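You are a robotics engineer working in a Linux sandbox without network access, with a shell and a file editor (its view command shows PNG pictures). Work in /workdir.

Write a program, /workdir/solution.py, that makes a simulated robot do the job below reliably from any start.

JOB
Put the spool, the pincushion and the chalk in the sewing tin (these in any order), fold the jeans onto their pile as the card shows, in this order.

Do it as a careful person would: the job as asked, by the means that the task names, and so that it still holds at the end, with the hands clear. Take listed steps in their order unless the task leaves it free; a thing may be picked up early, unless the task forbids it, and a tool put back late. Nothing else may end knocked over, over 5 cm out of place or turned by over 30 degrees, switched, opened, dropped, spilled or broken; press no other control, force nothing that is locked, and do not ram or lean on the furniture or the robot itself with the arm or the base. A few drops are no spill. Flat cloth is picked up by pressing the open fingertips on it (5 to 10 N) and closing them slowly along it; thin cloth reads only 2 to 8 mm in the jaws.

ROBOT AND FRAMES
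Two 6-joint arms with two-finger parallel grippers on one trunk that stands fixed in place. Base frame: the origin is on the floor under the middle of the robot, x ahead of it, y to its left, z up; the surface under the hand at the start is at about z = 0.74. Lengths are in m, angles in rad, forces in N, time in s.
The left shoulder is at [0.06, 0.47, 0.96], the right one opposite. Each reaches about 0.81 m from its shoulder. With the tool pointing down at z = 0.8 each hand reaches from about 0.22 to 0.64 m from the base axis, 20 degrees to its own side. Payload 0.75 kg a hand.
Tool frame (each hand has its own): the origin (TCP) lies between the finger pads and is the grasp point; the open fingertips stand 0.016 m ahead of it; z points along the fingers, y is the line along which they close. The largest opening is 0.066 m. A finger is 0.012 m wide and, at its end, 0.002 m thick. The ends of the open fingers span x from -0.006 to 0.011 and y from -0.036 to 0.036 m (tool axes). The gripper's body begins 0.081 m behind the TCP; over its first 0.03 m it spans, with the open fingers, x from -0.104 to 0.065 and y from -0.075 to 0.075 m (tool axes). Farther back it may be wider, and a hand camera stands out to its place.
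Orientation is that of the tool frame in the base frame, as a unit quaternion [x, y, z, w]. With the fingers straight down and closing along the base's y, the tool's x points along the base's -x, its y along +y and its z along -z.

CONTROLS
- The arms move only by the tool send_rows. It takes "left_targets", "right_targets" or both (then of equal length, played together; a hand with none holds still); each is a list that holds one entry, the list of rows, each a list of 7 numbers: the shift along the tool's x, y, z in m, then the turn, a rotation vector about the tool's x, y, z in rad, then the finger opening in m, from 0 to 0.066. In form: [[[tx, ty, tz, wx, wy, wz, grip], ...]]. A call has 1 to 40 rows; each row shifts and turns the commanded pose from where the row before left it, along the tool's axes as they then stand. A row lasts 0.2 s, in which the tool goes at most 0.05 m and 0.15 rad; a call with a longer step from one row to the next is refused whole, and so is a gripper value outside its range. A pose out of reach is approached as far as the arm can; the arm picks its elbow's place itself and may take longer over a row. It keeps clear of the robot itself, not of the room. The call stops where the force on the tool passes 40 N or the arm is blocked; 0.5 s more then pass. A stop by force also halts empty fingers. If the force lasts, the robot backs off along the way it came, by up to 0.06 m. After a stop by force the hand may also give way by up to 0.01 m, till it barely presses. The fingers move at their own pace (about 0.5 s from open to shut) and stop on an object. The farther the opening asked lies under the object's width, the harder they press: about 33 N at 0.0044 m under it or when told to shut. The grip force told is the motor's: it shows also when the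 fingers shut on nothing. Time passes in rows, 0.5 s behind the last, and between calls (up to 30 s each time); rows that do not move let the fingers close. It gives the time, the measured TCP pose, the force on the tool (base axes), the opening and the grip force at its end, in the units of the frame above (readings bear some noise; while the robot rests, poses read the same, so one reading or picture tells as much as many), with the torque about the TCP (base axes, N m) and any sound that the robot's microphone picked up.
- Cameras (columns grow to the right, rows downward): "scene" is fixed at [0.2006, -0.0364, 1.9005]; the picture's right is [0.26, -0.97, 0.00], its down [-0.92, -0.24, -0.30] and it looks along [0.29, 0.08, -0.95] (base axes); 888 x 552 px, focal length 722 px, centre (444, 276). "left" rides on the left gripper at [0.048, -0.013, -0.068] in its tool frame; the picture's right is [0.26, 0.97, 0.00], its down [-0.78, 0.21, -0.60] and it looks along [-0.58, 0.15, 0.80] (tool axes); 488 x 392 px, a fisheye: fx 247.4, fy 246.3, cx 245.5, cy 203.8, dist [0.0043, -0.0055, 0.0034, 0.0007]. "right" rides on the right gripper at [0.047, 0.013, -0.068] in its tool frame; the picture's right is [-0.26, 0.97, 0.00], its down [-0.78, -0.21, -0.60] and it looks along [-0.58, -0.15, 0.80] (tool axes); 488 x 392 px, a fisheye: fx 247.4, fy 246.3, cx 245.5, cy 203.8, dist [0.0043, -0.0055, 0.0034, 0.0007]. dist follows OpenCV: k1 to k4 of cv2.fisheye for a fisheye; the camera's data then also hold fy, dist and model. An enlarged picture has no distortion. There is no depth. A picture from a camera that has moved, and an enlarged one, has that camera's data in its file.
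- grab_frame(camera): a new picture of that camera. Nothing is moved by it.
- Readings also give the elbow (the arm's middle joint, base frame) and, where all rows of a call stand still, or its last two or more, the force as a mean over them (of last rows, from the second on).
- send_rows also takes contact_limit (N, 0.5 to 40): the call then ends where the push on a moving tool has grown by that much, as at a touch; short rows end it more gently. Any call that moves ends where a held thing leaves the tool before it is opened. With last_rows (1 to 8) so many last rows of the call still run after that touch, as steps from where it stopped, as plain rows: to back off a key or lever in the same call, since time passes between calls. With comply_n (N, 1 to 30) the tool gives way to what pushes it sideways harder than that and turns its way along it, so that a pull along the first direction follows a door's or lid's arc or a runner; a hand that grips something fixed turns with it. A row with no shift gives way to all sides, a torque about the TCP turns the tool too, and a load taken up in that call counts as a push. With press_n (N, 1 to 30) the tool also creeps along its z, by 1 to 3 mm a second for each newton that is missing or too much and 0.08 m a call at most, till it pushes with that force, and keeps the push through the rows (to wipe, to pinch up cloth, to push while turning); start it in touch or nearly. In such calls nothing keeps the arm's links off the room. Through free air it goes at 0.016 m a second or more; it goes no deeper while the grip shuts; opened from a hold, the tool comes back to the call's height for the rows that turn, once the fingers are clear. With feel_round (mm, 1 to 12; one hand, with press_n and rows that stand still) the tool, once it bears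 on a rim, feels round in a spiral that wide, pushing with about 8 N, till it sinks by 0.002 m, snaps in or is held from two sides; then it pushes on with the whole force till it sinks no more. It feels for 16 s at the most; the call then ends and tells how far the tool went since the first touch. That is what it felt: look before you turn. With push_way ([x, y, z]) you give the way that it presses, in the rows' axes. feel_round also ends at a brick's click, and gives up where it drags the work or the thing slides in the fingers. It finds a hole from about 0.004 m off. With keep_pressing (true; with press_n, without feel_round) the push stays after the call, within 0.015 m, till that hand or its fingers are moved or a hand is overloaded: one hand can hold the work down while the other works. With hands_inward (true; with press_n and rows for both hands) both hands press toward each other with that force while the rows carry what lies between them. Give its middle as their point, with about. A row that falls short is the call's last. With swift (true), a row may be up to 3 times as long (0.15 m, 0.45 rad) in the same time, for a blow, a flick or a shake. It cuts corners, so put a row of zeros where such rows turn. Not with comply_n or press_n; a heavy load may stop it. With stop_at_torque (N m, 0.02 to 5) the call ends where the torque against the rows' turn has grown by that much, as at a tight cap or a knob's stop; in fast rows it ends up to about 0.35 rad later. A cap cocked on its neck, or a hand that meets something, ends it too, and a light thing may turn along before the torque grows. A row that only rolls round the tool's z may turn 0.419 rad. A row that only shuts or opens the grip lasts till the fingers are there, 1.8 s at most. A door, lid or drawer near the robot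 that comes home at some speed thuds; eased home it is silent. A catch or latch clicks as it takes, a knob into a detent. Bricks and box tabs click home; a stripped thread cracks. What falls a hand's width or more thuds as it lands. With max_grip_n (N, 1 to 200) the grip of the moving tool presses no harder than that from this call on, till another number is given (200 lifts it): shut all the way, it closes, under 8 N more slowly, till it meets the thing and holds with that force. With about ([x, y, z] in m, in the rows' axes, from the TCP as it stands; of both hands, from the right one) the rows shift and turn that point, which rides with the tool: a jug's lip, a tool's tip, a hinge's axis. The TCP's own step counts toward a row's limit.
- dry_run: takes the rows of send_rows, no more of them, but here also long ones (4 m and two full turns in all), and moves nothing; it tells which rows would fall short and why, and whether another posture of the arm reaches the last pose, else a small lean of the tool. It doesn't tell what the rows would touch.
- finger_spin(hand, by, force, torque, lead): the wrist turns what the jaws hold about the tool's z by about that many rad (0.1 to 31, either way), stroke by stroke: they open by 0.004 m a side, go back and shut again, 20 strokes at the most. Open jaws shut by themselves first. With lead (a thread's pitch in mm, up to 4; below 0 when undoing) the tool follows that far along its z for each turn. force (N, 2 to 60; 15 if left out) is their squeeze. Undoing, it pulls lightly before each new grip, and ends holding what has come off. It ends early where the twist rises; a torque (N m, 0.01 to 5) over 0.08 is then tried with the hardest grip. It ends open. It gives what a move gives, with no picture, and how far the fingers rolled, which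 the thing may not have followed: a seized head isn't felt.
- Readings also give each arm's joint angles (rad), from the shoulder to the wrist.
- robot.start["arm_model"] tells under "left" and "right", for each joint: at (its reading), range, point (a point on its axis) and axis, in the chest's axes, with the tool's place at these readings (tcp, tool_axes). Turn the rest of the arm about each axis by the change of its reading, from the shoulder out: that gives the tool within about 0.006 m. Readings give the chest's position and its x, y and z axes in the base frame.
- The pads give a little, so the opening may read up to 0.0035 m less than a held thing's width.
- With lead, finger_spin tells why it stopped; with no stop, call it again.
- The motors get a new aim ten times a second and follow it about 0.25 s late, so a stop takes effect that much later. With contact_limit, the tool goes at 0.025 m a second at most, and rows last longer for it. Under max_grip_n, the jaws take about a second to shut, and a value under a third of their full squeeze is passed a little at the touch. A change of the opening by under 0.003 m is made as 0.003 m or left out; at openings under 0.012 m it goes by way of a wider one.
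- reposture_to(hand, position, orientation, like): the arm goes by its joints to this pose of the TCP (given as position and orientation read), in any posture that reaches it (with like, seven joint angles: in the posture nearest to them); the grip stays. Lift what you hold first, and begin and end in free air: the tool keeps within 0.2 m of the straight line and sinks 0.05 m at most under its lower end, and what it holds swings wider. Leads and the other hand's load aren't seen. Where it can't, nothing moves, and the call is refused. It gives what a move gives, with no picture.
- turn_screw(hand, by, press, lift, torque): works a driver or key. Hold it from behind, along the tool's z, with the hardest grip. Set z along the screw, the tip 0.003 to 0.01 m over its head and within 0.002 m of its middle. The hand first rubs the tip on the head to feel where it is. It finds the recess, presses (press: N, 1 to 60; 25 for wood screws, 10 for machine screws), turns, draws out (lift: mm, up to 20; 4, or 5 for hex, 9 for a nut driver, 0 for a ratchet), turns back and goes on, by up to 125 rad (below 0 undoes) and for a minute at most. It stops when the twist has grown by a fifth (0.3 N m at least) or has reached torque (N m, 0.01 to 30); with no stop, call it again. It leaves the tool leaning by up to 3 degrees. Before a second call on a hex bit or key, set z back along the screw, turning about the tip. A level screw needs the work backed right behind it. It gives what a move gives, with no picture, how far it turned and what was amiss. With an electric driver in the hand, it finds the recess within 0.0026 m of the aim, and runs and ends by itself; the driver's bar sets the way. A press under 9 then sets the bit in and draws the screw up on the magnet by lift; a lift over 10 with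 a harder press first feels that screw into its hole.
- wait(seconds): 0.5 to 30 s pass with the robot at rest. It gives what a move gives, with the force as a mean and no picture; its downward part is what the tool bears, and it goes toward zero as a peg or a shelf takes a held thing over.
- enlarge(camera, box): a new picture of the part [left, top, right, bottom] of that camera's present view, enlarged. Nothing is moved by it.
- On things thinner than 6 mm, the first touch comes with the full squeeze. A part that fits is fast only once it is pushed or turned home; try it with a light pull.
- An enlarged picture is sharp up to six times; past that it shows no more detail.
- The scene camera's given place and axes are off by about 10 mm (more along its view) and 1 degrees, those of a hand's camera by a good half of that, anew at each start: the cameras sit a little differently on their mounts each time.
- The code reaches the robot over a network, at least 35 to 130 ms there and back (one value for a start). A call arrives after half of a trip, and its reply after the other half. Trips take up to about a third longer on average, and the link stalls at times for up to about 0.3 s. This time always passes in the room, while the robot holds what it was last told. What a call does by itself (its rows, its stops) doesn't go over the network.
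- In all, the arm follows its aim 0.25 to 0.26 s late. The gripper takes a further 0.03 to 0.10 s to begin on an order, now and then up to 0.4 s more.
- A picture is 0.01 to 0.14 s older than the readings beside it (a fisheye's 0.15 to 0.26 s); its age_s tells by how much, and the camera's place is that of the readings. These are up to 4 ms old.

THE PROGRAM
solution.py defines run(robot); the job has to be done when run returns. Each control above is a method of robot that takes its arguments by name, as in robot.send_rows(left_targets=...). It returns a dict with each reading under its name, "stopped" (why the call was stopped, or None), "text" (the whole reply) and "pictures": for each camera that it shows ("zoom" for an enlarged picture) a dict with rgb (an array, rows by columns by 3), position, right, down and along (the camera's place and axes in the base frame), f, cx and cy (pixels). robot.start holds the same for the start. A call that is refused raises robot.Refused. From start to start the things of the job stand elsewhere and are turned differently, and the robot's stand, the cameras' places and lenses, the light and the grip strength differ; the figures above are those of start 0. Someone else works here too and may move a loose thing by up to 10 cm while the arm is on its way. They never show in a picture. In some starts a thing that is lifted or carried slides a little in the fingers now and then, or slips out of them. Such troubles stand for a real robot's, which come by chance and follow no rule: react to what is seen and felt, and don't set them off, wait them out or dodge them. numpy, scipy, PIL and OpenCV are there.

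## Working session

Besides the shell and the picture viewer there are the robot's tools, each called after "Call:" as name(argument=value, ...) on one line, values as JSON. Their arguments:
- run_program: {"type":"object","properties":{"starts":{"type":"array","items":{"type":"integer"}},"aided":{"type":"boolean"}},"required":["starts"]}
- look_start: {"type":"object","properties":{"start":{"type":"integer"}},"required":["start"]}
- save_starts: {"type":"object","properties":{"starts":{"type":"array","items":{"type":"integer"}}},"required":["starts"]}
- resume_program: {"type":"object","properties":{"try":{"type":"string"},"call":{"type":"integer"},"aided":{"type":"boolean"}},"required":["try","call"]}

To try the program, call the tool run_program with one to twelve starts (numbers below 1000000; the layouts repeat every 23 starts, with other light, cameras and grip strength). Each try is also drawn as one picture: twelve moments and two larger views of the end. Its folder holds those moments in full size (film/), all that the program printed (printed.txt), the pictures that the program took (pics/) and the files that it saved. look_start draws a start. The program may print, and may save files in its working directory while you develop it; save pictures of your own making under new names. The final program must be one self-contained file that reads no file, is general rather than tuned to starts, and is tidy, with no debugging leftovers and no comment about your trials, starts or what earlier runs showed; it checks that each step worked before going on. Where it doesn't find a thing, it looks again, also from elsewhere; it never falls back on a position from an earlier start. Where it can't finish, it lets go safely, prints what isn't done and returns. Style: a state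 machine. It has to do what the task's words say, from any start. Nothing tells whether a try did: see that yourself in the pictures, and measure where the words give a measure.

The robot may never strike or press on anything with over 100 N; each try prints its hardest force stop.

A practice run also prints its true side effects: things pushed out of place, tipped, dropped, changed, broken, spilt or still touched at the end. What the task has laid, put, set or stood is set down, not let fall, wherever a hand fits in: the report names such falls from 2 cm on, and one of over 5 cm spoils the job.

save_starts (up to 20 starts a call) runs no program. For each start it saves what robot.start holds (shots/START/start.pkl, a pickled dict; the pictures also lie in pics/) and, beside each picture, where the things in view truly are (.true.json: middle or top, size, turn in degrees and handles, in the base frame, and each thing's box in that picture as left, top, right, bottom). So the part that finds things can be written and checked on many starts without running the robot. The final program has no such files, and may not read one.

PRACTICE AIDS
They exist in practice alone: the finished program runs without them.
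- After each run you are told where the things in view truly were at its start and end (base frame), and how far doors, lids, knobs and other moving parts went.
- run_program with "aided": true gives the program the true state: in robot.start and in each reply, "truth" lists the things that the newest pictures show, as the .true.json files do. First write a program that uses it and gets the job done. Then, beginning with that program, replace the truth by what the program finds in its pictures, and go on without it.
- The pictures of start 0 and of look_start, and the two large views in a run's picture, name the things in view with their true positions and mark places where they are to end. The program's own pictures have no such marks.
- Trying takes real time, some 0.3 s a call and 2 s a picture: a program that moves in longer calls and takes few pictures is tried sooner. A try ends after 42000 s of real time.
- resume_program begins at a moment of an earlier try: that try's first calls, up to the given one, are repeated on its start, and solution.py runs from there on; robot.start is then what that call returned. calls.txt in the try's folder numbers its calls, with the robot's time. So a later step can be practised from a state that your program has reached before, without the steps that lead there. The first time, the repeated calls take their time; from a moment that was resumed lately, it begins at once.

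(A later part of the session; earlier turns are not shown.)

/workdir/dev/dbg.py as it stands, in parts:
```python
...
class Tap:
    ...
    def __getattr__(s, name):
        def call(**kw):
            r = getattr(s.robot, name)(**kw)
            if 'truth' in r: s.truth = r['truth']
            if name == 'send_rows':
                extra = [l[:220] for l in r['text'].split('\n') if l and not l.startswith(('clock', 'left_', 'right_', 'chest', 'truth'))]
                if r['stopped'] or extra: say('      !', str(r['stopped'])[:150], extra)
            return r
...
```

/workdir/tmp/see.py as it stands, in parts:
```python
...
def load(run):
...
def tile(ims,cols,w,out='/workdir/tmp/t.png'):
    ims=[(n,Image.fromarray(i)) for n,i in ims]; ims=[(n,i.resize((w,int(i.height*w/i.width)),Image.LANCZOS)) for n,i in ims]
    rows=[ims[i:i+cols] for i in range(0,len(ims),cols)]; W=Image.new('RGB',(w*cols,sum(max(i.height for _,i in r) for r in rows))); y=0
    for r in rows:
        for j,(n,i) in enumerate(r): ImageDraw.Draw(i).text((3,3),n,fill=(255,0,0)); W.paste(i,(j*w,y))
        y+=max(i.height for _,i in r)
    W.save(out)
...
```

Call:
run_program(starts=[0,3,4,6,14,15,23,26,27,29,37,38], aided=true)

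```text
start 0: the program ran to its end; ended at 41 s after 48 calls; force stops 0; side effects: none; picture: runs/007_start0/film.png
truly, at the start (base frame, m): spool middle [0.655, 0.392, 0.76], turned 26.0 degrees; sewing tin top [0.43, 0.42, 0.744], turned -90.0 degrees; pincushion middle [0.732, -0.372, 0.757], turned -79.0 degrees; chalk middle [0.565, 0.421, 0.75], turned -58.0 degrees; blue jeans middle [0.47, -0.003, 0.744], its own corners (two of the hem, then the upper outer ends) [[0.282, -0.323, 0.749], [0.658, -0.323, 0.749], [0.597, 0.321, 0.748], [0.346, 0.321, 0.751]], the middle of its top edge [0.47, 0.322, 0.742], 100% lying open; sewing tin middle [0.43, 0.42, 0.757], turned -90.0 degrees; folded jeans middle [0.407, -0.48, 0.779], turned -98.0 degrees; folded jeans middle [0.404, -0.476, 0.753], turned -100.0 degrees
truly, at the end (base frame, m): spool middle [0.655, 0.392, 0.76], turned 26.0 degrees; sewing tin top [0.43, 0.42, 0.744], turned -90.0 degrees; pincushion middle [0.732, -0.372, 0.757], turned -79.0 degrees; chalk middle [0.565, 0.421, 0.75], turned -58.0 degrees; blue jeans middle [0.414, -0.025, 0.747], its own corners (two of the hem, then the upper outer ends) [[0.279, -0.321, 0.748], [0.299, -0.31, 0.765], [0.62, 0.24, 0.75], [0.379, 0.314, 0.751]], the middle of its top edge [0.5, 0.283, 0.742], 76% lying open; folded jeans middle [0.407, -0.48, 0.779], turned -98.0 degrees; sewing tin middle [0.43, 0.42, 0.757], turned -90.0 degrees; folded jeans middle [0.404, -0.476, 0.753], turned -100.0 degrees

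start 3: the program ran to its end; ended at 45 s after 48 calls; force stops 0; side effects: none; picture: runs/007_start3/film.png
truly, at the start (base frame, m): spool middle [0.697, 0.389, 0.76], turned -179.0 degrees; sewing tin top [0.43, 0.42, 0.744], turned -90.0 degrees; pincushion middle [0.632, -0.401, 0.757], turned -120.0 degrees; chalk middle [0.608, 0.535, 0.75], turned 17.0 degrees; blue jeans middle [0.47, -0.003, 0.744], its own corners (two of the hem, then the upper outer ends) [[0.282, -0.323, 0.749], [0.658, -0.323, 0.749], [0.597, 0.321, 0.748], [0.346, 0.321, 0.751]], the middle of its top edge [0.47, 0.322, 0.742], 100% lying open; sewing tin middle [0.43, 0.42, 0.757], turned -90.0 degrees
truly, at the end (base frame, m): spool middle [0.697, 0.389, 0.76], turned -179.0 degrees; sewing tin top [0.43, 0.42, 0.744], turned -90.0 degrees; pincushion middle [0.632, -0.401, 0.757], turned -120.0 degrees; chalk middle [0.608, 0.535, 0.75], turned 17.0 degrees; blue jeans middle [0.417, -0.024, 0.747], its own corners (two of the hem, then the upper outer ends) [[0.277, -0.32, 0.748], [0.287, -0.302, 0.764], [0.627, 0.24, 0.749], [0.386, 0.314, 0.751]], the middle of its top edge [0.507, 0.283, 0.742], 76% lying open; folded jeans middle [0.412, -0.443, 0.779], turned -82.0 degrees; folded jeans middle [0.401, -0.437, 0.753], turned -84.0 degrees; sewing tin middle [0.43, 0.42, 0.757], turned -90.0 degrees

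start 4: the program ran to its end; ended at 44 s after 48 calls; force stops 0; side effects: none; picture: runs/007_start4/film.png
truly, at the start (base frame, m): spool middle [0.655, 0.477, 0.76], turned 40.0 degrees; sewing tin top [0.43, 0.37, 0.744], turned -90.0 degrees; pincushion middle [0.642, -0.464, 0.757], turned 20.0 degrees; chalk middle [0.621, 0.296, 0.75], turned -97.0 degrees; blue jeans middle [0.469, -0.036, 0.744], its own corners (two of the hem, then the upper outer ends) [[0.271, -0.349, 0.749], [0.646, -0.361, 0.749], [0.603, 0.284, 0.747], [0.356, 0.292, 0.751]], the middle of its top edge [0.479, 0.289, 0.742], 100% lying open; sewing tin middle [0.43, 0.37, 0.757], turned -90.0 degrees
truly, at the end (base frame, m): spool middle [0.655, 0.477, 0.76], turned 40.0 degrees; sewing tin top [0.43, 0.37, 0.744], turned -90.0 degrees; pincushion middle [0.642, -0.464, 0.757], turned 20.0 degrees; chalk middle [0.634, 0.295, 0.75], turned -80.0 degrees; blue jeans middle [0.413, -0.054, 0.747], its own corners (two of the hem, then the upper outer ends) [[0.267, -0.346, 0.748], [0.283, -0.332, 0.765], [0.627, 0.205, 0.749], [0.39, 0.286, 0.751]], the middle of its top edge [0.51, 0.251, 0.742], 75% lying open; sewing tin middle [0.43, 0.37, 0.757], turned -90.0 degrees; folded jeans middle [0.436, -0.511, 0.779], turned -101.0 degrees; folded jeans middle [0.433, -0.508, 0.753], turned -104.0 degrees

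start 6: the program ran to its end; ended at 43 s after 48 calls; force stops 0; side effects: none; picture: runs/007_start6/film.png
truly, at the start (base frame, m): spool middle [0.647, 0.383, 0.76], turned 155.0 degrees; sewing tin top [0.43, 0.37, 0.744], turned -90.0 degrees; pincushion middle [0.671, -0.43, 0.757], turned 5.0 degrees; chalk middle [0.567, 0.447, 0.75], turned 80.0 degrees; blue jeans middle [0.464, -0.041, 0.744], its own corners (two of the hem, then the upper outer ends) [[0.262, -0.352, 0.749], [0.637, -0.369, 0.749], [0.606, 0.277, 0.748], [0.355, 0.288, 0.751]], the middle of its top edge [0.479, 0.284, 0.742], 100% lying open; sewing tin middle [0.43, 0.37, 0.757], turned -90.0 degrees; folded jeans middle [0.387, -0.513, 0.779], turned -96.0 degrees; folded jeans middle [0.384, -0.508, 0.753], turned -99.0 degrees
truly, at the end (base frame, m): spool middle [0.647, 0.383, 0.76], turned 155.0 degrees; sewing tin top [0.43, 0.37, 0.744], turned -90.0 degrees; pincushion middle [0.671, -0.43, 0.757], turned 5.0 degrees; chalk middle [0.567, 0.447, 0.75], turned 80.0 degrees; blue jeans middle [0.409, -0.061, 0.747], its own corners (two of the hem, then the upper outer ends) [[0.258, -0.348, 0.748], [0.276, -0.341, 0.761], [0.629, 0.192, 0.748], [0.393, 0.281, 0.751]], the middle of its top edge [0.511, 0.241, 0.742], 77% lying open; folded jeans middle [0.387, -0.513, 0.779], turned -96.0 degrees; sewing tin middle [0.43, 0.37, 0.757], turned -90.0 degrees; folded jeans middle [0.384, -0.508, 0.753], turned -99.0 degrees

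start 14: the program ran to its end; ended at 45 s after 48 calls; force stops 0; side effects: none; picture: runs/007_start14/film.png
truly, at the start (base frame, m): spool middle [0.684, 0.442, 0.76], turned -90.0 degrees; sewing tin top [0.43, 0.47, 0.744], turned -90.0 degrees; pincushion middle [0.621, -0.312, 0.757], turned 168.0 degrees; chalk middle [0.609, 0.403, 0.75], turned -16.0 degrees; blue jeans middle [0.47, 0.047, 0.744], its own corners (two of the hem, then the upper outer ends) [[0.282, -0.273, 0.749], [0.658, -0.273, 0.749], [0.597, 0.371, 0.748], [0.346, 0.371, 0.751]], the middle of its top edge [0.47, 0.372, 0.742], 100% lying open; sewing tin middle [0.43, 0.47, 0.757], turned -90.0 degrees
truly, at the end (base frame, m): spool middle [0.684, 0.442, 0.76], turned -90.0 degrees; sewing tin top [0.43, 0.47, 0.744], turned -90.0 degrees; pincushion middle [0.621, -0.312, 0.757], turned 168.0 degrees; chalk middle [0.609, 0.403, 0.75], turned -16.0 degrees; blue jeans middle [0.417, 0.027, 0.747], its own corners (two of the hem, then the upper outer ends) [[0.28, -0.272, 0.748], [0.297, -0.255, 0.761], [0.622, 0.295, 0.75], [0.38, 0.364, 0.751]], the middle of its top edge [0.501, 0.335, 0.742], 77% lying open; folded jeans middle [0.387, -0.402, 0.779], turned -97.0 degrees; folded jeans middle [0.384, -0.397, 0.753], turned -99.0 degrees; sewing tin middle [0.43, 0.47, 0.757], turned -90.0 degrees

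start 15: the program ran to its end; ended at 43 s after 48 calls; force stops 0; side effects: none; picture: runs/007_start15/film.png
truly, at the start (base frame, m): spool middle [0.579, 0.482, 0.76], turned 132.0 degrees; sewing tin top [0.43, 0.47, 0.744], turned -90.0 degrees; pincushion middle [0.603, -0.41, 0.757], turned -29.0 degrees; chalk middle [0.673, 0.344, 0.75], turned 84.0 degrees; blue jeans middle [0.47, 0.047, 0.744], its own corners (two of the hem, then the upper outer ends) [[0.282, -0.272, 0.749], [0.658, -0.272, 0.749], [0.597, 0.372, 0.748], [0.346, 0.371, 0.751]], the middle of its top edge [0.47, 0.372, 0.742], 100% lying open; sewing tin middle [0.43, 0.47, 0.757], turned -90.0 degrees
truly, at the end (base frame, m): spool middle [0.579, 0.482, 0.76], turned 132.0 degrees; sewing tin top [0.43, 0.47, 0.744], turned -90.0 degrees; pincushion middle [0.603, -0.41, 0.757], turned -29.0 degrees; chalk middle [0.673, 0.344, 0.75], turned 84.0 degrees; blue jeans middle [0.414, 0.024, 0.747], its own corners (two of the hem, then the upper outer ends) [[0.279, -0.271, 0.748], [0.289, -0.258, 0.762], [0.622, 0.287, 0.748], [0.381, 0.363, 0.751]], the middle of its top edge [0.501, 0.33, 0.742], 76% lying open; folded jeans middle [0.412, -0.412, 0.779], turned -100.0 degrees; folded jeans middle [0.409, -0.409, 0.753], turned -102.0 degrees; sewing tin middle [0.43, 0.47, 0.757], turned -90.0 degrees

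start 23: the program ran to its end; ended at 42 s after 48 calls; force stops 0; side effects: none; picture: runs/007_start23/film.png
truly, at the start (base frame, m): spool middle [0.655, 0.392, 0.76], turned 26.0 degrees; sewing tin top [0.43, 0.42, 0.744], turned -90.0 degrees; pincushion middle [0.732, -0.371, 0.757], turned -79.0 degrees; chalk middle [0.565, 0.421, 0.75], turned -58.0 degrees; blue jeans middle [0.47, -0.003, 0.744], its own corners (two of the hem, then the upper outer ends) [[0.282, -0.322, 0.749], [0.658, -0.322, 0.749], [0.597, 0.322, 0.748], [0.346, 0.321, 0.751]], the middle of its top edge [0.47, 0.322, 0.742], 100% lying open; folded jeans middle [0.408, -0.479, 0.779], turned -98.0 degrees; folded jeans middle [0.404, -0.476, 0.753], turned -100.0 degrees; sewing tin middle [0.43, 0.42, 0.757], turned -90.0 degrees
truly, at the end (base frame, m): spool middle [0.655, 0.392, 0.76], turned 26.0 degrees; sewing tin top [0.43, 0.42, 0.744], turned -90.0 degrees; pincushion middle [0.732, -0.371, 0.757], turned -79.0 degrees; chalk middle [0.565, 0.421, 0.75], turned -58.0 degrees; blue jeans middle [0.372, -0.002, 0.747], its own corners (two of the hem, then the upper outer ends) [[0.279, -0.318, 0.748], [0.307, -0.317, 0.761], [0.343, 0.31, 0.763], [0.354, 0.324, 0.748]], the middle of its top edge [0.468, 0.322, 0.757], 54% lying open; folded jeans middle [0.408, -0.479, 0.779], turned -98.0 degrees; sewing tin middle [0.43, 0.42, 0.757], turned -90.0 degrees; folded jeans middle [0.404, -0.476, 0.753], turned -100.0 degrees

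start 26: the program ran to its end; ended at 41 s after 48 calls; force stops 0; side effects: none; picture: runs/007_start26/film.png
truly, at the start (base frame, m): spool middle [0.697, 0.389, 0.76], turned -179.0 degrees; sewing tin top [0.43, 0.42, 0.744], turned -90.0 degrees; pincushion middle [0.632, -0.401, 0.757], turned -120.0 degrees; chalk middle [0.608, 0.535, 0.75], turned 17.0 degrees; blue jeans middle [0.47, -0.003, 0.744], its own corners (two of the hem, then the upper outer ends) [[0.282, -0.323, 0.749], [0.658, -0.323, 0.749], [0.597, 0.321, 0.748], [0.346, 0.321, 0.751]], the middle of its top edge [0.47, 0.322, 0.742], 100% lying open; sewing tin middle [0.43, 0.42, 0.757], turned -90.0 degrees
truly, at the end (base frame, m): spool middle [0.697, 0.389, 0.76], turned -179.0 degrees; sewing tin top [0.43, 0.42, 0.744], turned -90.0 degrees; pincushion middle [0.632, -0.401, 0.757], turned -120.0 degrees; chalk middle [0.608, 0.535, 0.75], turned 17.0 degrees; blue jeans middle [0.417, -0.025, 0.747], its own corners (two of the hem, then the upper outer ends) [[0.279, -0.321, 0.748], [0.308, -0.313, 0.763], [0.623, 0.239, 0.748], [0.382, 0.314, 0.751]], the middle of its top edge [0.503, 0.282, 0.742], 78% lying open; folded jeans middle [0.412, -0.443, 0.779], turned -82.0 degrees; folded jeans middle [0.401, -0.437, 0.753], turned -84.0 degrees; sewing tin middle [0.43, 0.42, 0.757], turned -90.0 degrees

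start 27: the program ran to its end; ended at 41 s after 48 calls; force stops 0; side effects: none; picture: runs/007_start27/film.png
truly, at the start (base frame, m): spool middle [0.655, 0.477, 0.76], turned 40.0 degrees; sewing tin top [0.43, 0.37, 0.744], turned -90.0 degrees; pincushion middle [0.642, -0.464, 0.757], turned 20.0 degrees; chalk middle [0.622, 0.295, 0.75], turned -97.0 degrees; blue jeans middle [0.469, -0.036, 0.744], its own corners (two of the hem, then the upper outer ends) [[0.271, -0.349, 0.749], [0.646, -0.362, 0.749], [0.603, 0.284, 0.747], [0.356, 0.292, 0.751]], the middle of its top edge [0.48, 0.289, 0.742], 100% lying open; sewing tin middle [0.43, 0.37, 0.757], turned -90.0 degrees
truly, at the end (base frame, m): spool middle [0.655, 0.477, 0.76], turned 40.0 degrees; sewing tin top [0.43, 0.37, 0.744], turned -90.0 degrees; pincushion middle [0.642, -0.464, 0.757], turned 20.0 degrees; chalk middle [0.629, 0.294, 0.75], turned -86.0 degrees; blue jeans middle [0.473, -0.037, 0.744], its own corners (two of the hem, then the upper outer ends) [[0.268, -0.348, 0.749], [0.643, -0.362, 0.747], [0.612, 0.28, 0.746], [0.366, 0.29, 0.751]], the middle of its top edge [0.489, 0.286, 0.742], 100% lying open; sewing tin middle [0.43, 0.37, 0.757], turned -90.0 degrees; folded jeans middle [0.436, -0.511, 0.779], turned -101.0 degrees; folded jeans middle [0.433, -0.508, 0.753], turned -104.0 degrees

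start 29: the program ran to its end; ended at 43 s after 48 calls; force stops 0; side effects: none; picture: runs/007_start29/film.png
truly, at the start (base frame, m): spool middle [0.647, 0.383, 0.76], turned 155.0 degrees; sewing tin top [0.43, 0.37, 0.744], turned -90.0 degrees; pincushion middle [0.671, -0.43, 0.757], turned 5.0 degrees; chalk middle [0.567, 0.447, 0.75], turned 80.0 degrees; blue jeans middle [0.464, -0.041, 0.744], its own corners (two of the hem, then the upper outer ends) [[0.262, -0.352, 0.749], [0.637, -0.369, 0.749], [0.606, 0.277, 0.748], [0.355, 0.288, 0.751]], the middle of its top edge [0.479, 0.284, 0.742], 100% lying open; folded jeans middle [0.387, -0.513, 0.779], turned -96.0 degrees; sewing tin middle [0.43, 0.37, 0.757], turned -90.0 degrees; folded jeans middle [0.384, -0.508, 0.753], turned -99.0 degrees
truly, at the end (base frame, m): spool middle [0.647, 0.383, 0.76], turned 155.0 degrees; sewing tin top [0.43, 0.37, 0.744], turned -90.0 degrees; pincushion middle [0.671, -0.43, 0.757], turned 5.0 degrees; chalk middle [0.567, 0.447, 0.75], turned 80.0 degrees; blue jeans middle [0.407, -0.06, 0.747], its own corners (two of the hem, then the upper outer ends) [[0.257, -0.349, 0.748], [0.285, -0.345, 0.765], [0.626, 0.194, 0.748], [0.389, 0.281, 0.751]], the middle of its top edge [0.508, 0.244, 0.742], 76% lying open; folded jeans middle [0.387, -0.513, 0.779], turned -96.0 degrees; sewing tin middle [0.43, 0.37, 0.757], turned -90.0 degrees; folded jeans middle [0.384, -0.508, 0.753], turned -99.0 degrees

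start 37: the program ran to its end; ended at 44 s after 48 calls; force stops 0; side effects: none; picture: runs/007_start37/film.png
truly, at the start (base frame, m): spool middle [0.684, 0.442, 0.76], turned -90.0 degrees; sewing tin top [0.43, 0.47, 0.744], turned -90.0 degrees; pincushion middle [0.621, -0.312, 0.757], turned 168.0 degrees; chalk middle [0.609, 0.403, 0.75], turned -16.0 degrees; blue jeans middle [0.47, 0.047, 0.744], its own corners (two of the hem, then the upper outer ends) [[0.282, -0.273, 0.749], [0.658, -0.273, 0.749], [0.597, 0.371, 0.748], [0.346, 0.371, 0.751]], the middle of its top edge [0.47, 0.372, 0.742], 100% lying open; sewing tin middle [0.43, 0.47, 0.757], turned -90.0 degrees; folded jeans middle [0.387, -0.402, 0.779], turned -97.0 degrees; folded jeans middle [0.384, -0.397, 0.753], turned -99.0 degrees
truly, at the end (base frame, m): spool middle [0.684, 0.442, 0.76], turned -90.0 degrees; sewing tin top [0.43, 0.47, 0.744], turned -90.0 degrees; pincushion middle [0.621, -0.312, 0.757], turned 168.0 degrees; chalk middle [0.609, 0.403, 0.75], turned -16.0 degrees; blue jeans middle [0.473, 0.043, 0.744], its own corners (two of the hem, then the upper outer ends) [[0.281, -0.272, 0.748], [0.655, -0.275, 0.746], [0.614, 0.356, 0.746], [0.362, 0.369, 0.751]], the middle of its top edge [0.486, 0.363, 0.742], 100% lying open; folded jeans middle [0.387, -0.402, 0.779], turned -97.0 degrees; folded jeans middle [0.384, -0.397, 0.753], turned -99.0 degrees; sewing tin middle [0.43, 0.47, 0.757], turned -90.0 degrees

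start 38: the program ran to its end; ended at 44 s after 48 calls; force stops 0; side effects: none; picture: runs/007_start38/film.png
truly, at the start (base frame, m): spool middle [0.579, 0.482, 0.76], turned 132.0 degrees; sewing tin top [0.43, 0.47, 0.744], turned -90.0 degrees; pincushion middle [0.602, -0.41, 0.757], turned -29.0 degrees; chalk middle [0.673, 0.344, 0.75], turned 84.0 degrees; blue jeans middle [0.47, 0.047, 0.744], its own corners (two of the hem, then the upper outer ends) [[0.282, -0.273, 0.749], [0.658, -0.273, 0.749], [0.597, 0.371, 0.748], [0.346, 0.371, 0.751]], the middle of its top edge [0.47, 0.372, 0.742], 100% lying open; sewing tin middle [0.43, 0.47, 0.757], turned -90.0 degrees; folded jeans middle [0.412, -0.412, 0.779], turned -100.0 degrees
truly, at the end (base frame, m): spool middle [0.579, 0.482, 0.76], turned 132.0 degrees; sewing tin top [0.43, 0.47, 0.744], turned -90.0 degrees; pincushion middle [0.602, -0.41, 0.757], turned -29.0 degrees; chalk middle [0.673, 0.344, 0.75], turned 84.0 degrees; blue jeans middle [0.416, 0.025, 0.747], its own corners (two of the hem, then the upper outer ends) [[0.279, -0.27, 0.748], [0.299, -0.259, 0.763], [0.624, 0.287, 0.747], [0.383, 0.365, 0.751]], the middle of its top edge [0.504, 0.332, 0.742], 77% lying open; folded jeans middle [0.412, -0.412, 0.779], turned -100.0 degrees; folded jeans middle [0.409, -0.409, 0.753], turned -102.0 degrees; sewing tin middle [0.43, 0.47, 0.757], turned -90.0 degrees
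```

```bash
cd /workdir && cat runs/007_start23/log.txt | cut -c1-200; python3 tmp/see.py 4 480 007/0,4,23:pinchl,top,down,end 007/23:downl,downr,endl,endr
```

```text
(0.56, 0.03, 0.04, 50, 'out', 'u')
      ! None ["left joints allow a turn about the tool's z of: [3.665, -2.269]", "right joints allow a turn about the tool's z of: [3.491, -2.443]"]
      ! None ["left joints allow a turn about the tool's z of: [3.142, -2.967]", "right joints allow a turn about the tool's z of: [2.967, -3.142]"]
      ! None ["left joints allow a turn about the tool's z of: [2.793, -3.142]", "right joints allow a turn about the tool's z of: [3.142, -2.793]"]
      ! None ["left joints allow a turn about the tool's z of: [1.396, -4.538]", "right joints allow a turn about the tool's z of: [4.538, -1.396]"]
      ! None ["left joints allow a turn about the tool's z of: [1.222, -4.712]", "right joints allow a turn about the tool's z of: [4.712, -1.222]"]
      ! None ["left joints allow a turn about the tool's z of: [2.967, -3.142]", "right joints allow a turn about the tool's z of: [3.142, -2.967]"]
      ! None ["left joints allow a turn about the tool's z of: [3.491, -2.443]", "right joints allow a turn about the tool's z of: [2.443, -3.491]"]
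      ! None ["left joints allow a turn about the tool's z of: [4.014, -1.92]", "right joints allow a turn about the tool's z of: [1.92, -4.014]"]
      ! None ["left joints allow a turn about the tool's z of: [4.887, -1.047]", "right joints allow a turn about the tool's z of: [1.047, -4.887]"]
      ! None ["left joints allow a turn about the tool's z of: [3.84, -2.094]", "right joints allow a turn about the tool's z of: [2.094, -3.84]"]
calibrated 0.7465783664459161 [ 0.469  -0.3266] -0.562265743360512
start     JEANS [[-187, 3, 9], [189, 6, 9], [122, 650, 8], [-129, 646, 11], [-5, 649, 2], [-2, 324, 4]] top 0.759 open 1.0
      ! None ["left joints allow a turn about the tool's z of: [1.745, -4.363]", "right joints allow a turn about the tool's z of: [4.363, -1.745]"]
hover     t=28.1/42 l [0.1466 0.56   0.8012] z=[ 0.02 -0.18 -0.98] F=[-14.0, 4.4, 0.4] w=0.0397 g=0.0
hover     t=28.1/42 r [0.1807 0.0303 0.7968] z=[ 0.08  0.02 -1.  ] F=[-14.2, -4.1, 0.0] w=0.04 g=0.1
      ! None ["left joints allow a turn about the tool's z of: [1.745, -4.363]", "right joints allow a turn about the tool's z of: [4.363, -1.745]"]
near      t=29.7/45 l [0.1394 0.5604 0.7511] z=[-0.01 -0.18 -0.98] F=[-9.7, 3.1, 1.9] w=0.0397 g=0.1
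near      t=29.7/45 r [0.1805 0.0311 0.7563] z=[ 0.09  0.03 -1.  ] F=[1.3, -0.3, 2.3] w=0.04 g=0.0
  aim {'left': array([0.1418, 0.56  ]), 'right': array([0.178, 0.03 ])}
      ! None ["left joints allow a turn about the tool's z of: [1.745, -4.363]", "right joints allow a turn about the tool's z of: [4.363, -1.745]"]
press     t=31.3/63 l [0.1412 0.56   0.7417] z=[-0.   -0.18 -0.98] F=[-13.3, 5.8, 5.7] w=0.0402 g=0.4
press     t=31.3/63 r [0.1785 0.0305 0.7407] z=[ 0.08  0.03 -1.  ] F=[-7.2, -2.5, 2.1] w=0.04 g=0.1
      ! None ["left joints allow a turn about the tool's z of: [1.745, -4.363]", "right joints allow a turn about the tool's z of: [4.363, -1.745]"]
pinch     t=33.8/117 l [0.13   0.5574 0.7414] z=[ 0.01 -0.18 -0.98] F=[14.0, -5.1, 8.0] w=0.0041 g=6.7
pinch     t=33.8/117 r [0.1705 0.0313 0.7387] z=[ 0.11  0.03 -0.99] F=[13.8, 3.6, 7.0] w=0.0035 g=21.0
pinch     JEANS [[-190, 7, 9], [180, 12, 10], [136, 642, 8], [-114, 648, 11], [9, 649, 2], [4, 325, 4]] top 0.76 open 1.0
      ! None ["left joints allow a turn about the tool's z of: [2.269, -3.84]", "right joints allow a turn about the tool's z of: [3.665, -2.269]"]
top       t=35.8/162 l [-0.0078  0.5555  0.8282] z=[ 0.39 -0.09 -0.92] F=[6.7, -4.8, -2.3] w=0.0041 g=6.7
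top       t=35.8/162 r [0.0108 0.0348 0.8338] z=[ 0.43  0.01 -0.9 ] F=[6.8, 4.3, -3.1] w=0.0035 g=20.8
top       JEANS [[-190, 7, 9], [16, 14, 106], [-31, 638, 96], [-119, 648, 11], [1, 650, 2], [-50, 325, 26]] top 0.851 open 0.68
      ! None ["right hand out of reach, approached as far as the arm can: row 6 (row 6: the arm would meet the robot's body; short by 0.005 m and 0.017 rad)", "left joints allow a turn about the tool'
down      t=37.7/202 l [-0.1186  0.5552  0.7628] z=[ 0.77 -0.01 -0.63] F=[0.8, -1.3, 2.9] w=0.0043 g=7.1
down      t=37.7/202 r [-0.1514  0.0321  0.7672] z=[ 0.77 -0.   -0.64] F=[1.6, 2.5, 2.6] w=0.0035 g=20.5
down      JEANS [[-191, 7, 8], [-151, 12, 41], [-139, 636, 24], [-121, 649, 8], [-13, 648, 20], [-101, 324, 9]] top 0.783 open 0.53
      ! None ["left joints allow a turn about the tool's z of: [4.189, -1.745]", "right joints allow a turn about the tool's z of: [1.571, -0.175]"]
open      t=38.8/226 l [-0.114   0.5602  0.7652] z=[ 0.77 -0.   -0.64] F=[1.0, -1.9, -5.5] w=0.0302 g=0.0
open      t=38.8/226 r [-0.1463  0.0291  0.7724] z=[ 0.77 -0.01 -0.64] F=[0.2, 0.3, -6.6] w=0.0305 g=0.0
      ! None ["right hand out of reach, approached as far as the arm can: row 1 (row 1: the arm would meet the robot's body; short by 0.006 m and 0.0 rad)", "left joints allow a turn about the tool's 
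away      t=39.8/246 l [-0.1251  0.5583  0.7671] z=[ 0.77 -0.   -0.64] F=[1.8, -3.5, -6.1] w=0.0302 g=0.0
away      t=39.8/246 r [-0.1527  0.0293  0.7733] z=[ 0.77 -0.01 -0.64] F=[1.4, 2.8, -7.1] w=0.0305 g=0.2
      ! None ["left joints allow a turn about the tool's z of: [1.92, -4.014]", "right joints allow a turn about the tool's z of: [4.189, -1.92]"]
end       JEANS [[-190, 7, 8], [-162, 8, 21], [-132, 635, 23], [-121, 649, 8], [-7, 649, 17], [-100, 324, 7]] top 0.765 open 0.54
```

View /workdir/tmp/t.png

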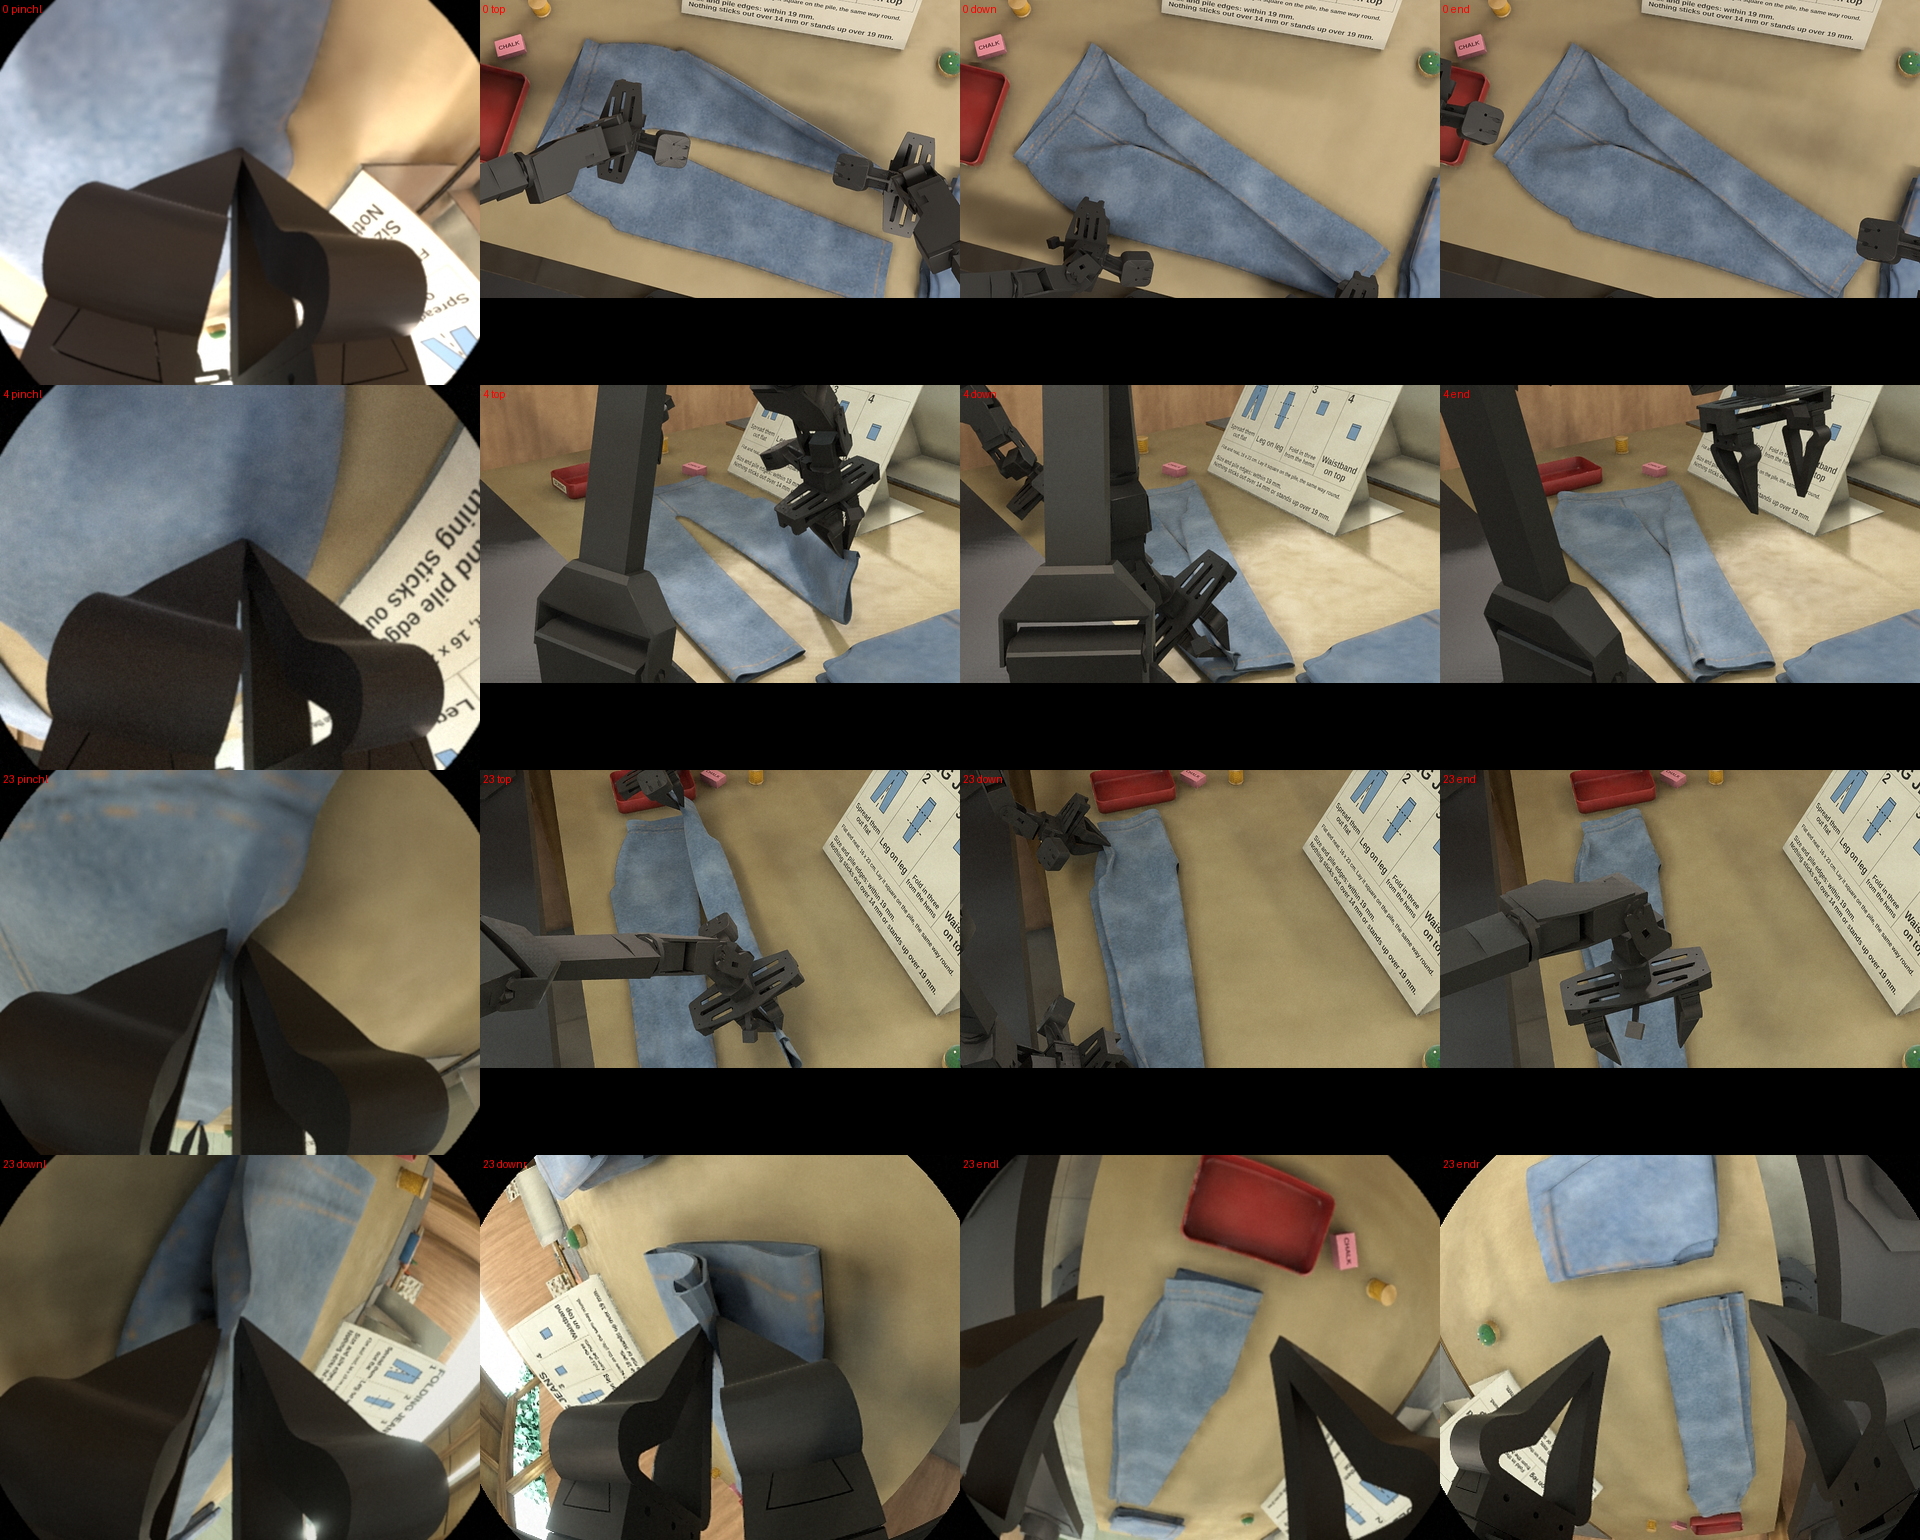

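```bash
cd /workdir && sed -i "s/if l and not l.startswith(('clock', 'left_', 'right_', 'chest', 'truth'))\]/if l and not l.startswith(('clock', 'left_', 'right_', 'chest', 'truth', 'left joints', 'right joints'))]/" dev/dbg.py && for s in 0 3 4 6 14 15 23 26 27 29 37 38; do f=runs/007_start$s/log.txt; echo "== $s $(head -1 $f)"; grep -E "^(press|pinch) +t" $f | cut -c1-6,20-125; grep -E "^(end) +J" $f; done; python3 tmp/see.py 6 320 007/0,3,4,6,14,15,23,26,27,29,37,38:pinchl,pinchr
```

```text
== 0 (0.46, 0.03, 0.04, 35, 'out', 'u')
press  l [0.1751 0.4595 0.7503] z=[ 0.36 -0.21 -0.91] F=[-12.8, 8.4, 8.2] w=0.0399 g=0.1
press  r [0.1795 0.0312 0.7424] z=[ 0.08  0.03 -1.  ] F=[-13.6, -4.1, 2.2] w=0.0391 g=0.1
pinch 7 l [0.1641 0.4594 0.7422] z=[ 0.37 -0.21 -0.91] F=[9.9, -4.8, 5.5] w=0.0 g=25.7
pinch 7 r [0.1734 0.0319 0.7395] z=[ 0.11  0.03 -0.99] F=[13.3, 4.2, 6.8] w=0.0042 g=3.1
end       JEANS [[-191, 5, 8], [-171, 16, 25], [144, 569, 10], [-97, 641, 11], [24, 611, 2], [-59, 302, 7]] top 0.771 open 0.76
== 3 (0.46, 0.03, 0.04, 0, 'sweep', 'u')
press  l [0.1768 0.4556 0.7487] z=[ 0.31 -0.17 -0.94] F=[-12.5, 7.6, 6.7] w=0.04 g=0.1
press  r [0.1794 0.03   0.7417] z=[ 0.11  0.03 -0.99] F=[-13.8, -4.2, 3.2] w=0.0392 g=0.5
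pinch 9 l [0.1653 0.4574 0.7424] z=[ 0.31 -0.17 -0.93] F=[1.6, -1.6, 5.0] w=0.0 g=25.6
pinch 9 r [0.1727 0.0289 0.7395] z=[ 0.14  0.05 -0.99] F=[13.9, 4.1, 7.5] w=0.0072 g=5.8
end       JEANS [[-194, 1, 8], [-184, 19, 24], [164, 556, 9], [-76, 634, 11], [44, 601, 2], [-50, 295, 7]] top 0.771 open 0.76
== 4 (0.52, 0.03, 0.04, 35, 'out', 'u')
press  l [0.1542 0.519  0.7482] z=[ 0.26 -0.14 -0.96] F=[-14.8, 6.6, 9.1] w=0.0397 g=0.2
press  r [0.1773 0.031  0.7423] z=[ 0.01  0.07 -1.  ] F=[-2.3, -0.7, 1.9] w=0.04 g=0.1
pinch 7 l [0.1442 0.5194 0.7433] z=[ 0.27 -0.15 -0.95] F=[13.0, -6.2, 6.7] w=0.0002 g=0.1
pinch 7 r [0.1672 0.0303 0.7381] z=[ 0.03  0.08 -1.  ] F=[12.0, 2.2, 8.4] w=0.0049 g=6.3
end       JEANS [[-194, 2, 8], [-179, 16, 25], [145, 566, 9], [-94, 638, 11], [27, 607, 2], [-59, 299, 7]] top 0.772 open 0.75
== 6 (0.52, 0.03, 0.04, 0, 'sweep', 'u')
press  l [0.1577 0.5174 0.7469] z=[ 0.26 -0.15 -0.95] F=[-13.0, 7.4, 6.3] w=0.039 g=0.3
press  r [0.1785 0.0321 0.7422] z=[ 0.  0. -1.] F=[-4.2, 0.2, 1.6] w=0.0398 g=0.1
pinch 9 l [0.1477 0.5183 0.7424] z=[ 0.27 -0.16 -0.95] F=[11.3, -5.7, 3.7] w=0.0 g=23.3
pinch 9 r [0.1696 0.0301 0.7379] z=[ 0.02  0.01 -1.  ] F=[11.7, 3.1, 9.5] w=0.007 g=9.5
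end       JEANS [[-191, 4, 8], [-174, 12, 21], [151, 563, 8], [-90, 639, 11], [30, 605, 2], [-56, 298, 7]] top 0.772 open 0.77
== 14 (0.46, 0.02, 0.03, 35, 'out', 'u')
press  l [0.1825 0.458  0.7439] z=[ 0.24 -0.11 -0.96] F=[-16.9, 6.3, 4.7] w=0.0292 g=1.1
press  r [0.185  0.0325 0.7429] z=[ 0.2   0.08 -0.98] F=[-13.0, -4.6, 5.3] w=0.0292 g=0.1
pinch 2 l [0.1799 0.4565 0.7406] z=[ 0.26 -0.12 -0.96] F=[14.5, -6.0, 7.7] w=0.0 g=25.5
pinch 2 r [0.1823 0.0326 0.7394] z=[ 0.22  0.09 -0.97] F=[14.3, 6.0, 7.6] w=0.0026 g=11.0
end       JEANS [[-191, -3, 8], [-174, 14, 21], [153, 563, 10], [-89, 633, 11], [32, 603, 2], [-53, 295, 7]] top 0.771 open 0.77
== 15 (0.46, 0.02, 0.03, 0, 'sweep', 'u')
press  l [0.1776 0.4604 0.7439] z=[ 0.27 -0.14 -0.95] F=[-14.4, 7.3, 6.5] w=0.029 g=0.2
press  r [0.185  0.0318 0.7425] z=[ 0.16  0.06 -0.98] F=[-12.0, -4.2, 2.7] w=0.029 g=0.0
pinch 4 l [0.176  0.4594 0.7401] z=[ 0.3  -0.15 -0.94] F=[4.3, -1.6, 7.5] w=0.0 g=19.9
pinch 4 r [0.1851 0.0328 0.7392] z=[ 0.19  0.07 -0.98] F=[14.6, 5.9, 8.2] w=0.003 g=3.8
end       JEANS [[-189, 5, 8], [-179, 18, 22], [146, 568, 8], [-97, 640, 11], [24, 609, 2], [-59, 302, 7]] top 0.773 open 0.76
== 23 (0.56, 0.03, 0.04, 50, 'out', 'u')
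press  l [0.1412 0.56   0.7417] z=[-0.   -0.18 -0.98] F=[-13.3, 5.8, 5.7] w=0.0402 g=0.4
press  r [0.1785 0.0305 0.7407] z=[ 0.08  0.03 -1.  ] F=[-7.2, -2.5, 2.1] w=0.04 g=0.1
pinch 7 l [0.13   0.5574 0.7414] z=[ 0.01 -0.18 -0.98] F=[14.0, -5.1, 8.0] w=0.0041 g=6.7
pinch 7 r [0.1705 0.0313 0.7387] z=[ 0.11  0.03 -0.99] F=[13.8, 3.6, 7.0] w=0.0035 g=21.0
end       JEANS [[-190, 7, 8], [-162, 8, 21], [-132, 635, 23], [-121, 649, 8], [-7, 649, 17], [-100, 324, 7]] top 0.765 open 0.54
== 26 (0.46, 0.03, 0.04, 50, 'out', 'u')
press  l [0.1799 0.4563 0.7477] z=[ 0.31 -0.17 -0.93] F=[-13.7, 7.5, 6.7] w=0.04 g=0.3
press  r [0.1756 0.0302 0.7403] z=[ 0.1   0.03 -0.99] F=[-13.7, -4.0, 5.7] w=0.0403 g=0.6
pinch 4 l [0.169  0.4562 0.7414] z=[ 0.31 -0.18 -0.93] F=[5.3, -2.8, 5.1] w=0.0 g=16.4
pinch 4 r [0.1677 0.0289 0.7391] z=[ 0.13  0.04 -0.99] F=[12.8, 3.9, 7.7] w=0.0025 g=21.0
end       JEANS [[-193, 1, 8], [-164, 9, 23], [159, 556, 8], [-81, 634, 11], [40, 601, 2], [-51, 295, 7]] top 0.772 open 0.78
== 27 (0.49, 0.014, 0.025, 35, 'out', 'u')
press  l [0.1729 0.4864 0.7476] z=[ 0.37 -0.22 -0.9 ] F=[-14.6, 8.0, 7.0] w=0.0251 g=0.1
press  r [0.1881 0.0323 0.7412] z=[ 0.01  0.24 -0.97] F=[-11.9, -1.5, 2.1] w=0.0251 g=0.0
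pinch 7 l [0.1689 0.4855 0.7419] z=[ 0.38 -0.23 -0.9 ] F=[-7.7, 5.0, 5.8] w=0.0 g=15.1
pinch 7 r [0.1852 0.0354 0.7393] z=[ 0.03  0.25 -0.97] F=[10.9, 0.7, 6.9] w=0.0 g=1.8
end       JEANS [[-192, 1, 9], [184, 2, 7], [127, 643, 6], [-119, 643, 11], [4, 644, 2], [1, 320, 4]] top 0.759 open 1.0
== 29 (0.49, 0.04, 0.05, 35, 'sweep', 'u')
press  l [0.159  0.488  0.7504] z=[ 0.31 -0.19 -0.93] F=[-13.5, 7.9, 7.3] w=0.05 g=0.1
press  r [0.1728 0.0297 0.7391] z=[-0.  0. -1.] F=[-13.6, -3.0, 2.9] w=0.049 g=0.1
pinch 1 l [0.1401 0.4891 0.7421] z=[ 0.31 -0.19 -0.93] F=[9.7, -5.6, 2.6] w=0.0 g=26.2
pinch 1 r [0.1613 0.0305 0.7379] z=[ 0.03  0.01 -1.  ] F=[11.4, 4.0, 9.0] w=0.0039 g=32.3
end       JEANS [[-193, 3, 8], [-165, 8, 25], [148, 564, 8], [-93, 639, 11], [28, 608, 2], [-58, 299, 7]] top 0.773 open 0.76
== 37 (0.47, 0.014, 0.04, 40, 'out', 'v')
press  l [0.1659 0.4707 0.7419] z=[ 0.15 -0.07 -0.99] F=[-16.6, 6.9, 5.6] w=0.04 g=0.6
press  r [0.1758 0.0283 0.7414] z=[ 0.16  0.06 -0.99] F=[-13.2, -4.7, 3.9] w=0.0403 g=0.1
pinch 4 l [0.1724 0.4675 0.741 ] z=[ 0.19 -0.08 -0.98] F=[-5.0, 3.0, 8.4] w=0.0 g=18.5
pinch 4 r [0.183  0.0307 0.7389] z=[ 0.19  0.07 -0.98] F=[-8.4, -3.0, 8.5] w=0.0 g=18.7
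end       JEANS [[-189, -4, 8], [185, -9, 6], [147, 623, 6], [-105, 637, 11], [19, 630, 2], [5, 310, 4]] top 0.759 open 1.0
== 38 (0.49, 0.025, 0.035, 20, 'sweep', 'u')
press  l [0.1628 0.49   0.7427] z=[ 0.17 -0.08 -0.98] F=[-16.5, 6.5, 4.5] w=0.0341 g=0.3
press  r [0.1841 0.0309 0.7411] z=[ 0.17  0.06 -0.98] F=[-16.9, -6.5, 2.8] w=0.0346 g=0.1
pinch 4 l [0.1569 0.4906 0.7379] z=[ 0.19 -0.09 -0.98] F=[7.8, -3.1, 6.0] w=0.0 g=22.7
pinch 4 r [0.1799 0.0313 0.7378] z=[ 0.19  0.07 -0.98] F=[11.9, 3.1, 8.2] w=0.0039 g=4.4
end       JEANS [[-189, 5, 8], [-169, 17, 23], [148, 567, 7], [-94, 642, 11], [27, 611, 2], [-57, 302, 7]] top 0.772 open 0.77
```

View /workdir/tmp/t.png

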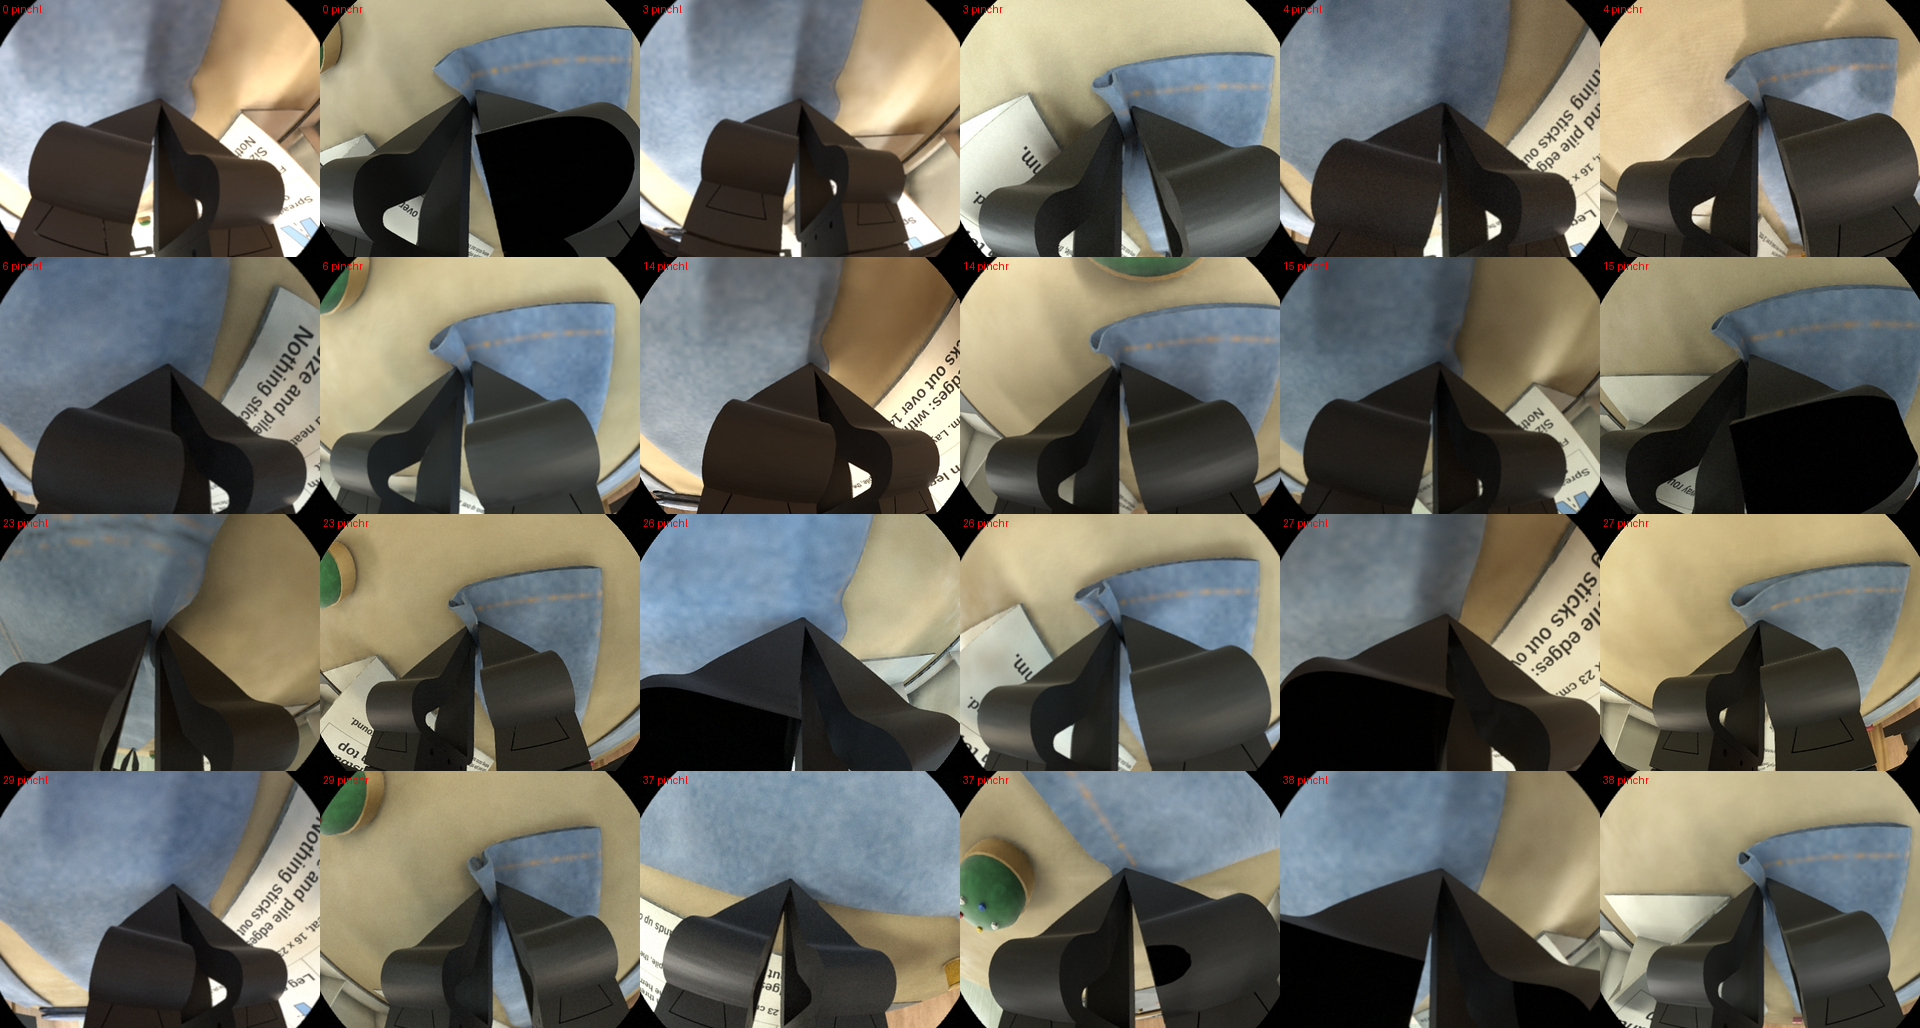

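```bash
cd /workdir && python3 - <<'EOF'
import sys; sys.argv=['x']
exec(open('tmp/see.py').read().split("if __name__")[0])
vs,ex=load('007_start23')
tile([('end',vs['end'].rgb),('endl',vs['endl'].rgb[90:330,130:370]),('endr',vs['endr'].rgb[120:360,150:390]),('openr',vs['openr'].rgb),('openl',vs['openl'].rgb),('down',vs['down'].rgb)],3,640)
EOF
```

```text
(no output)
```

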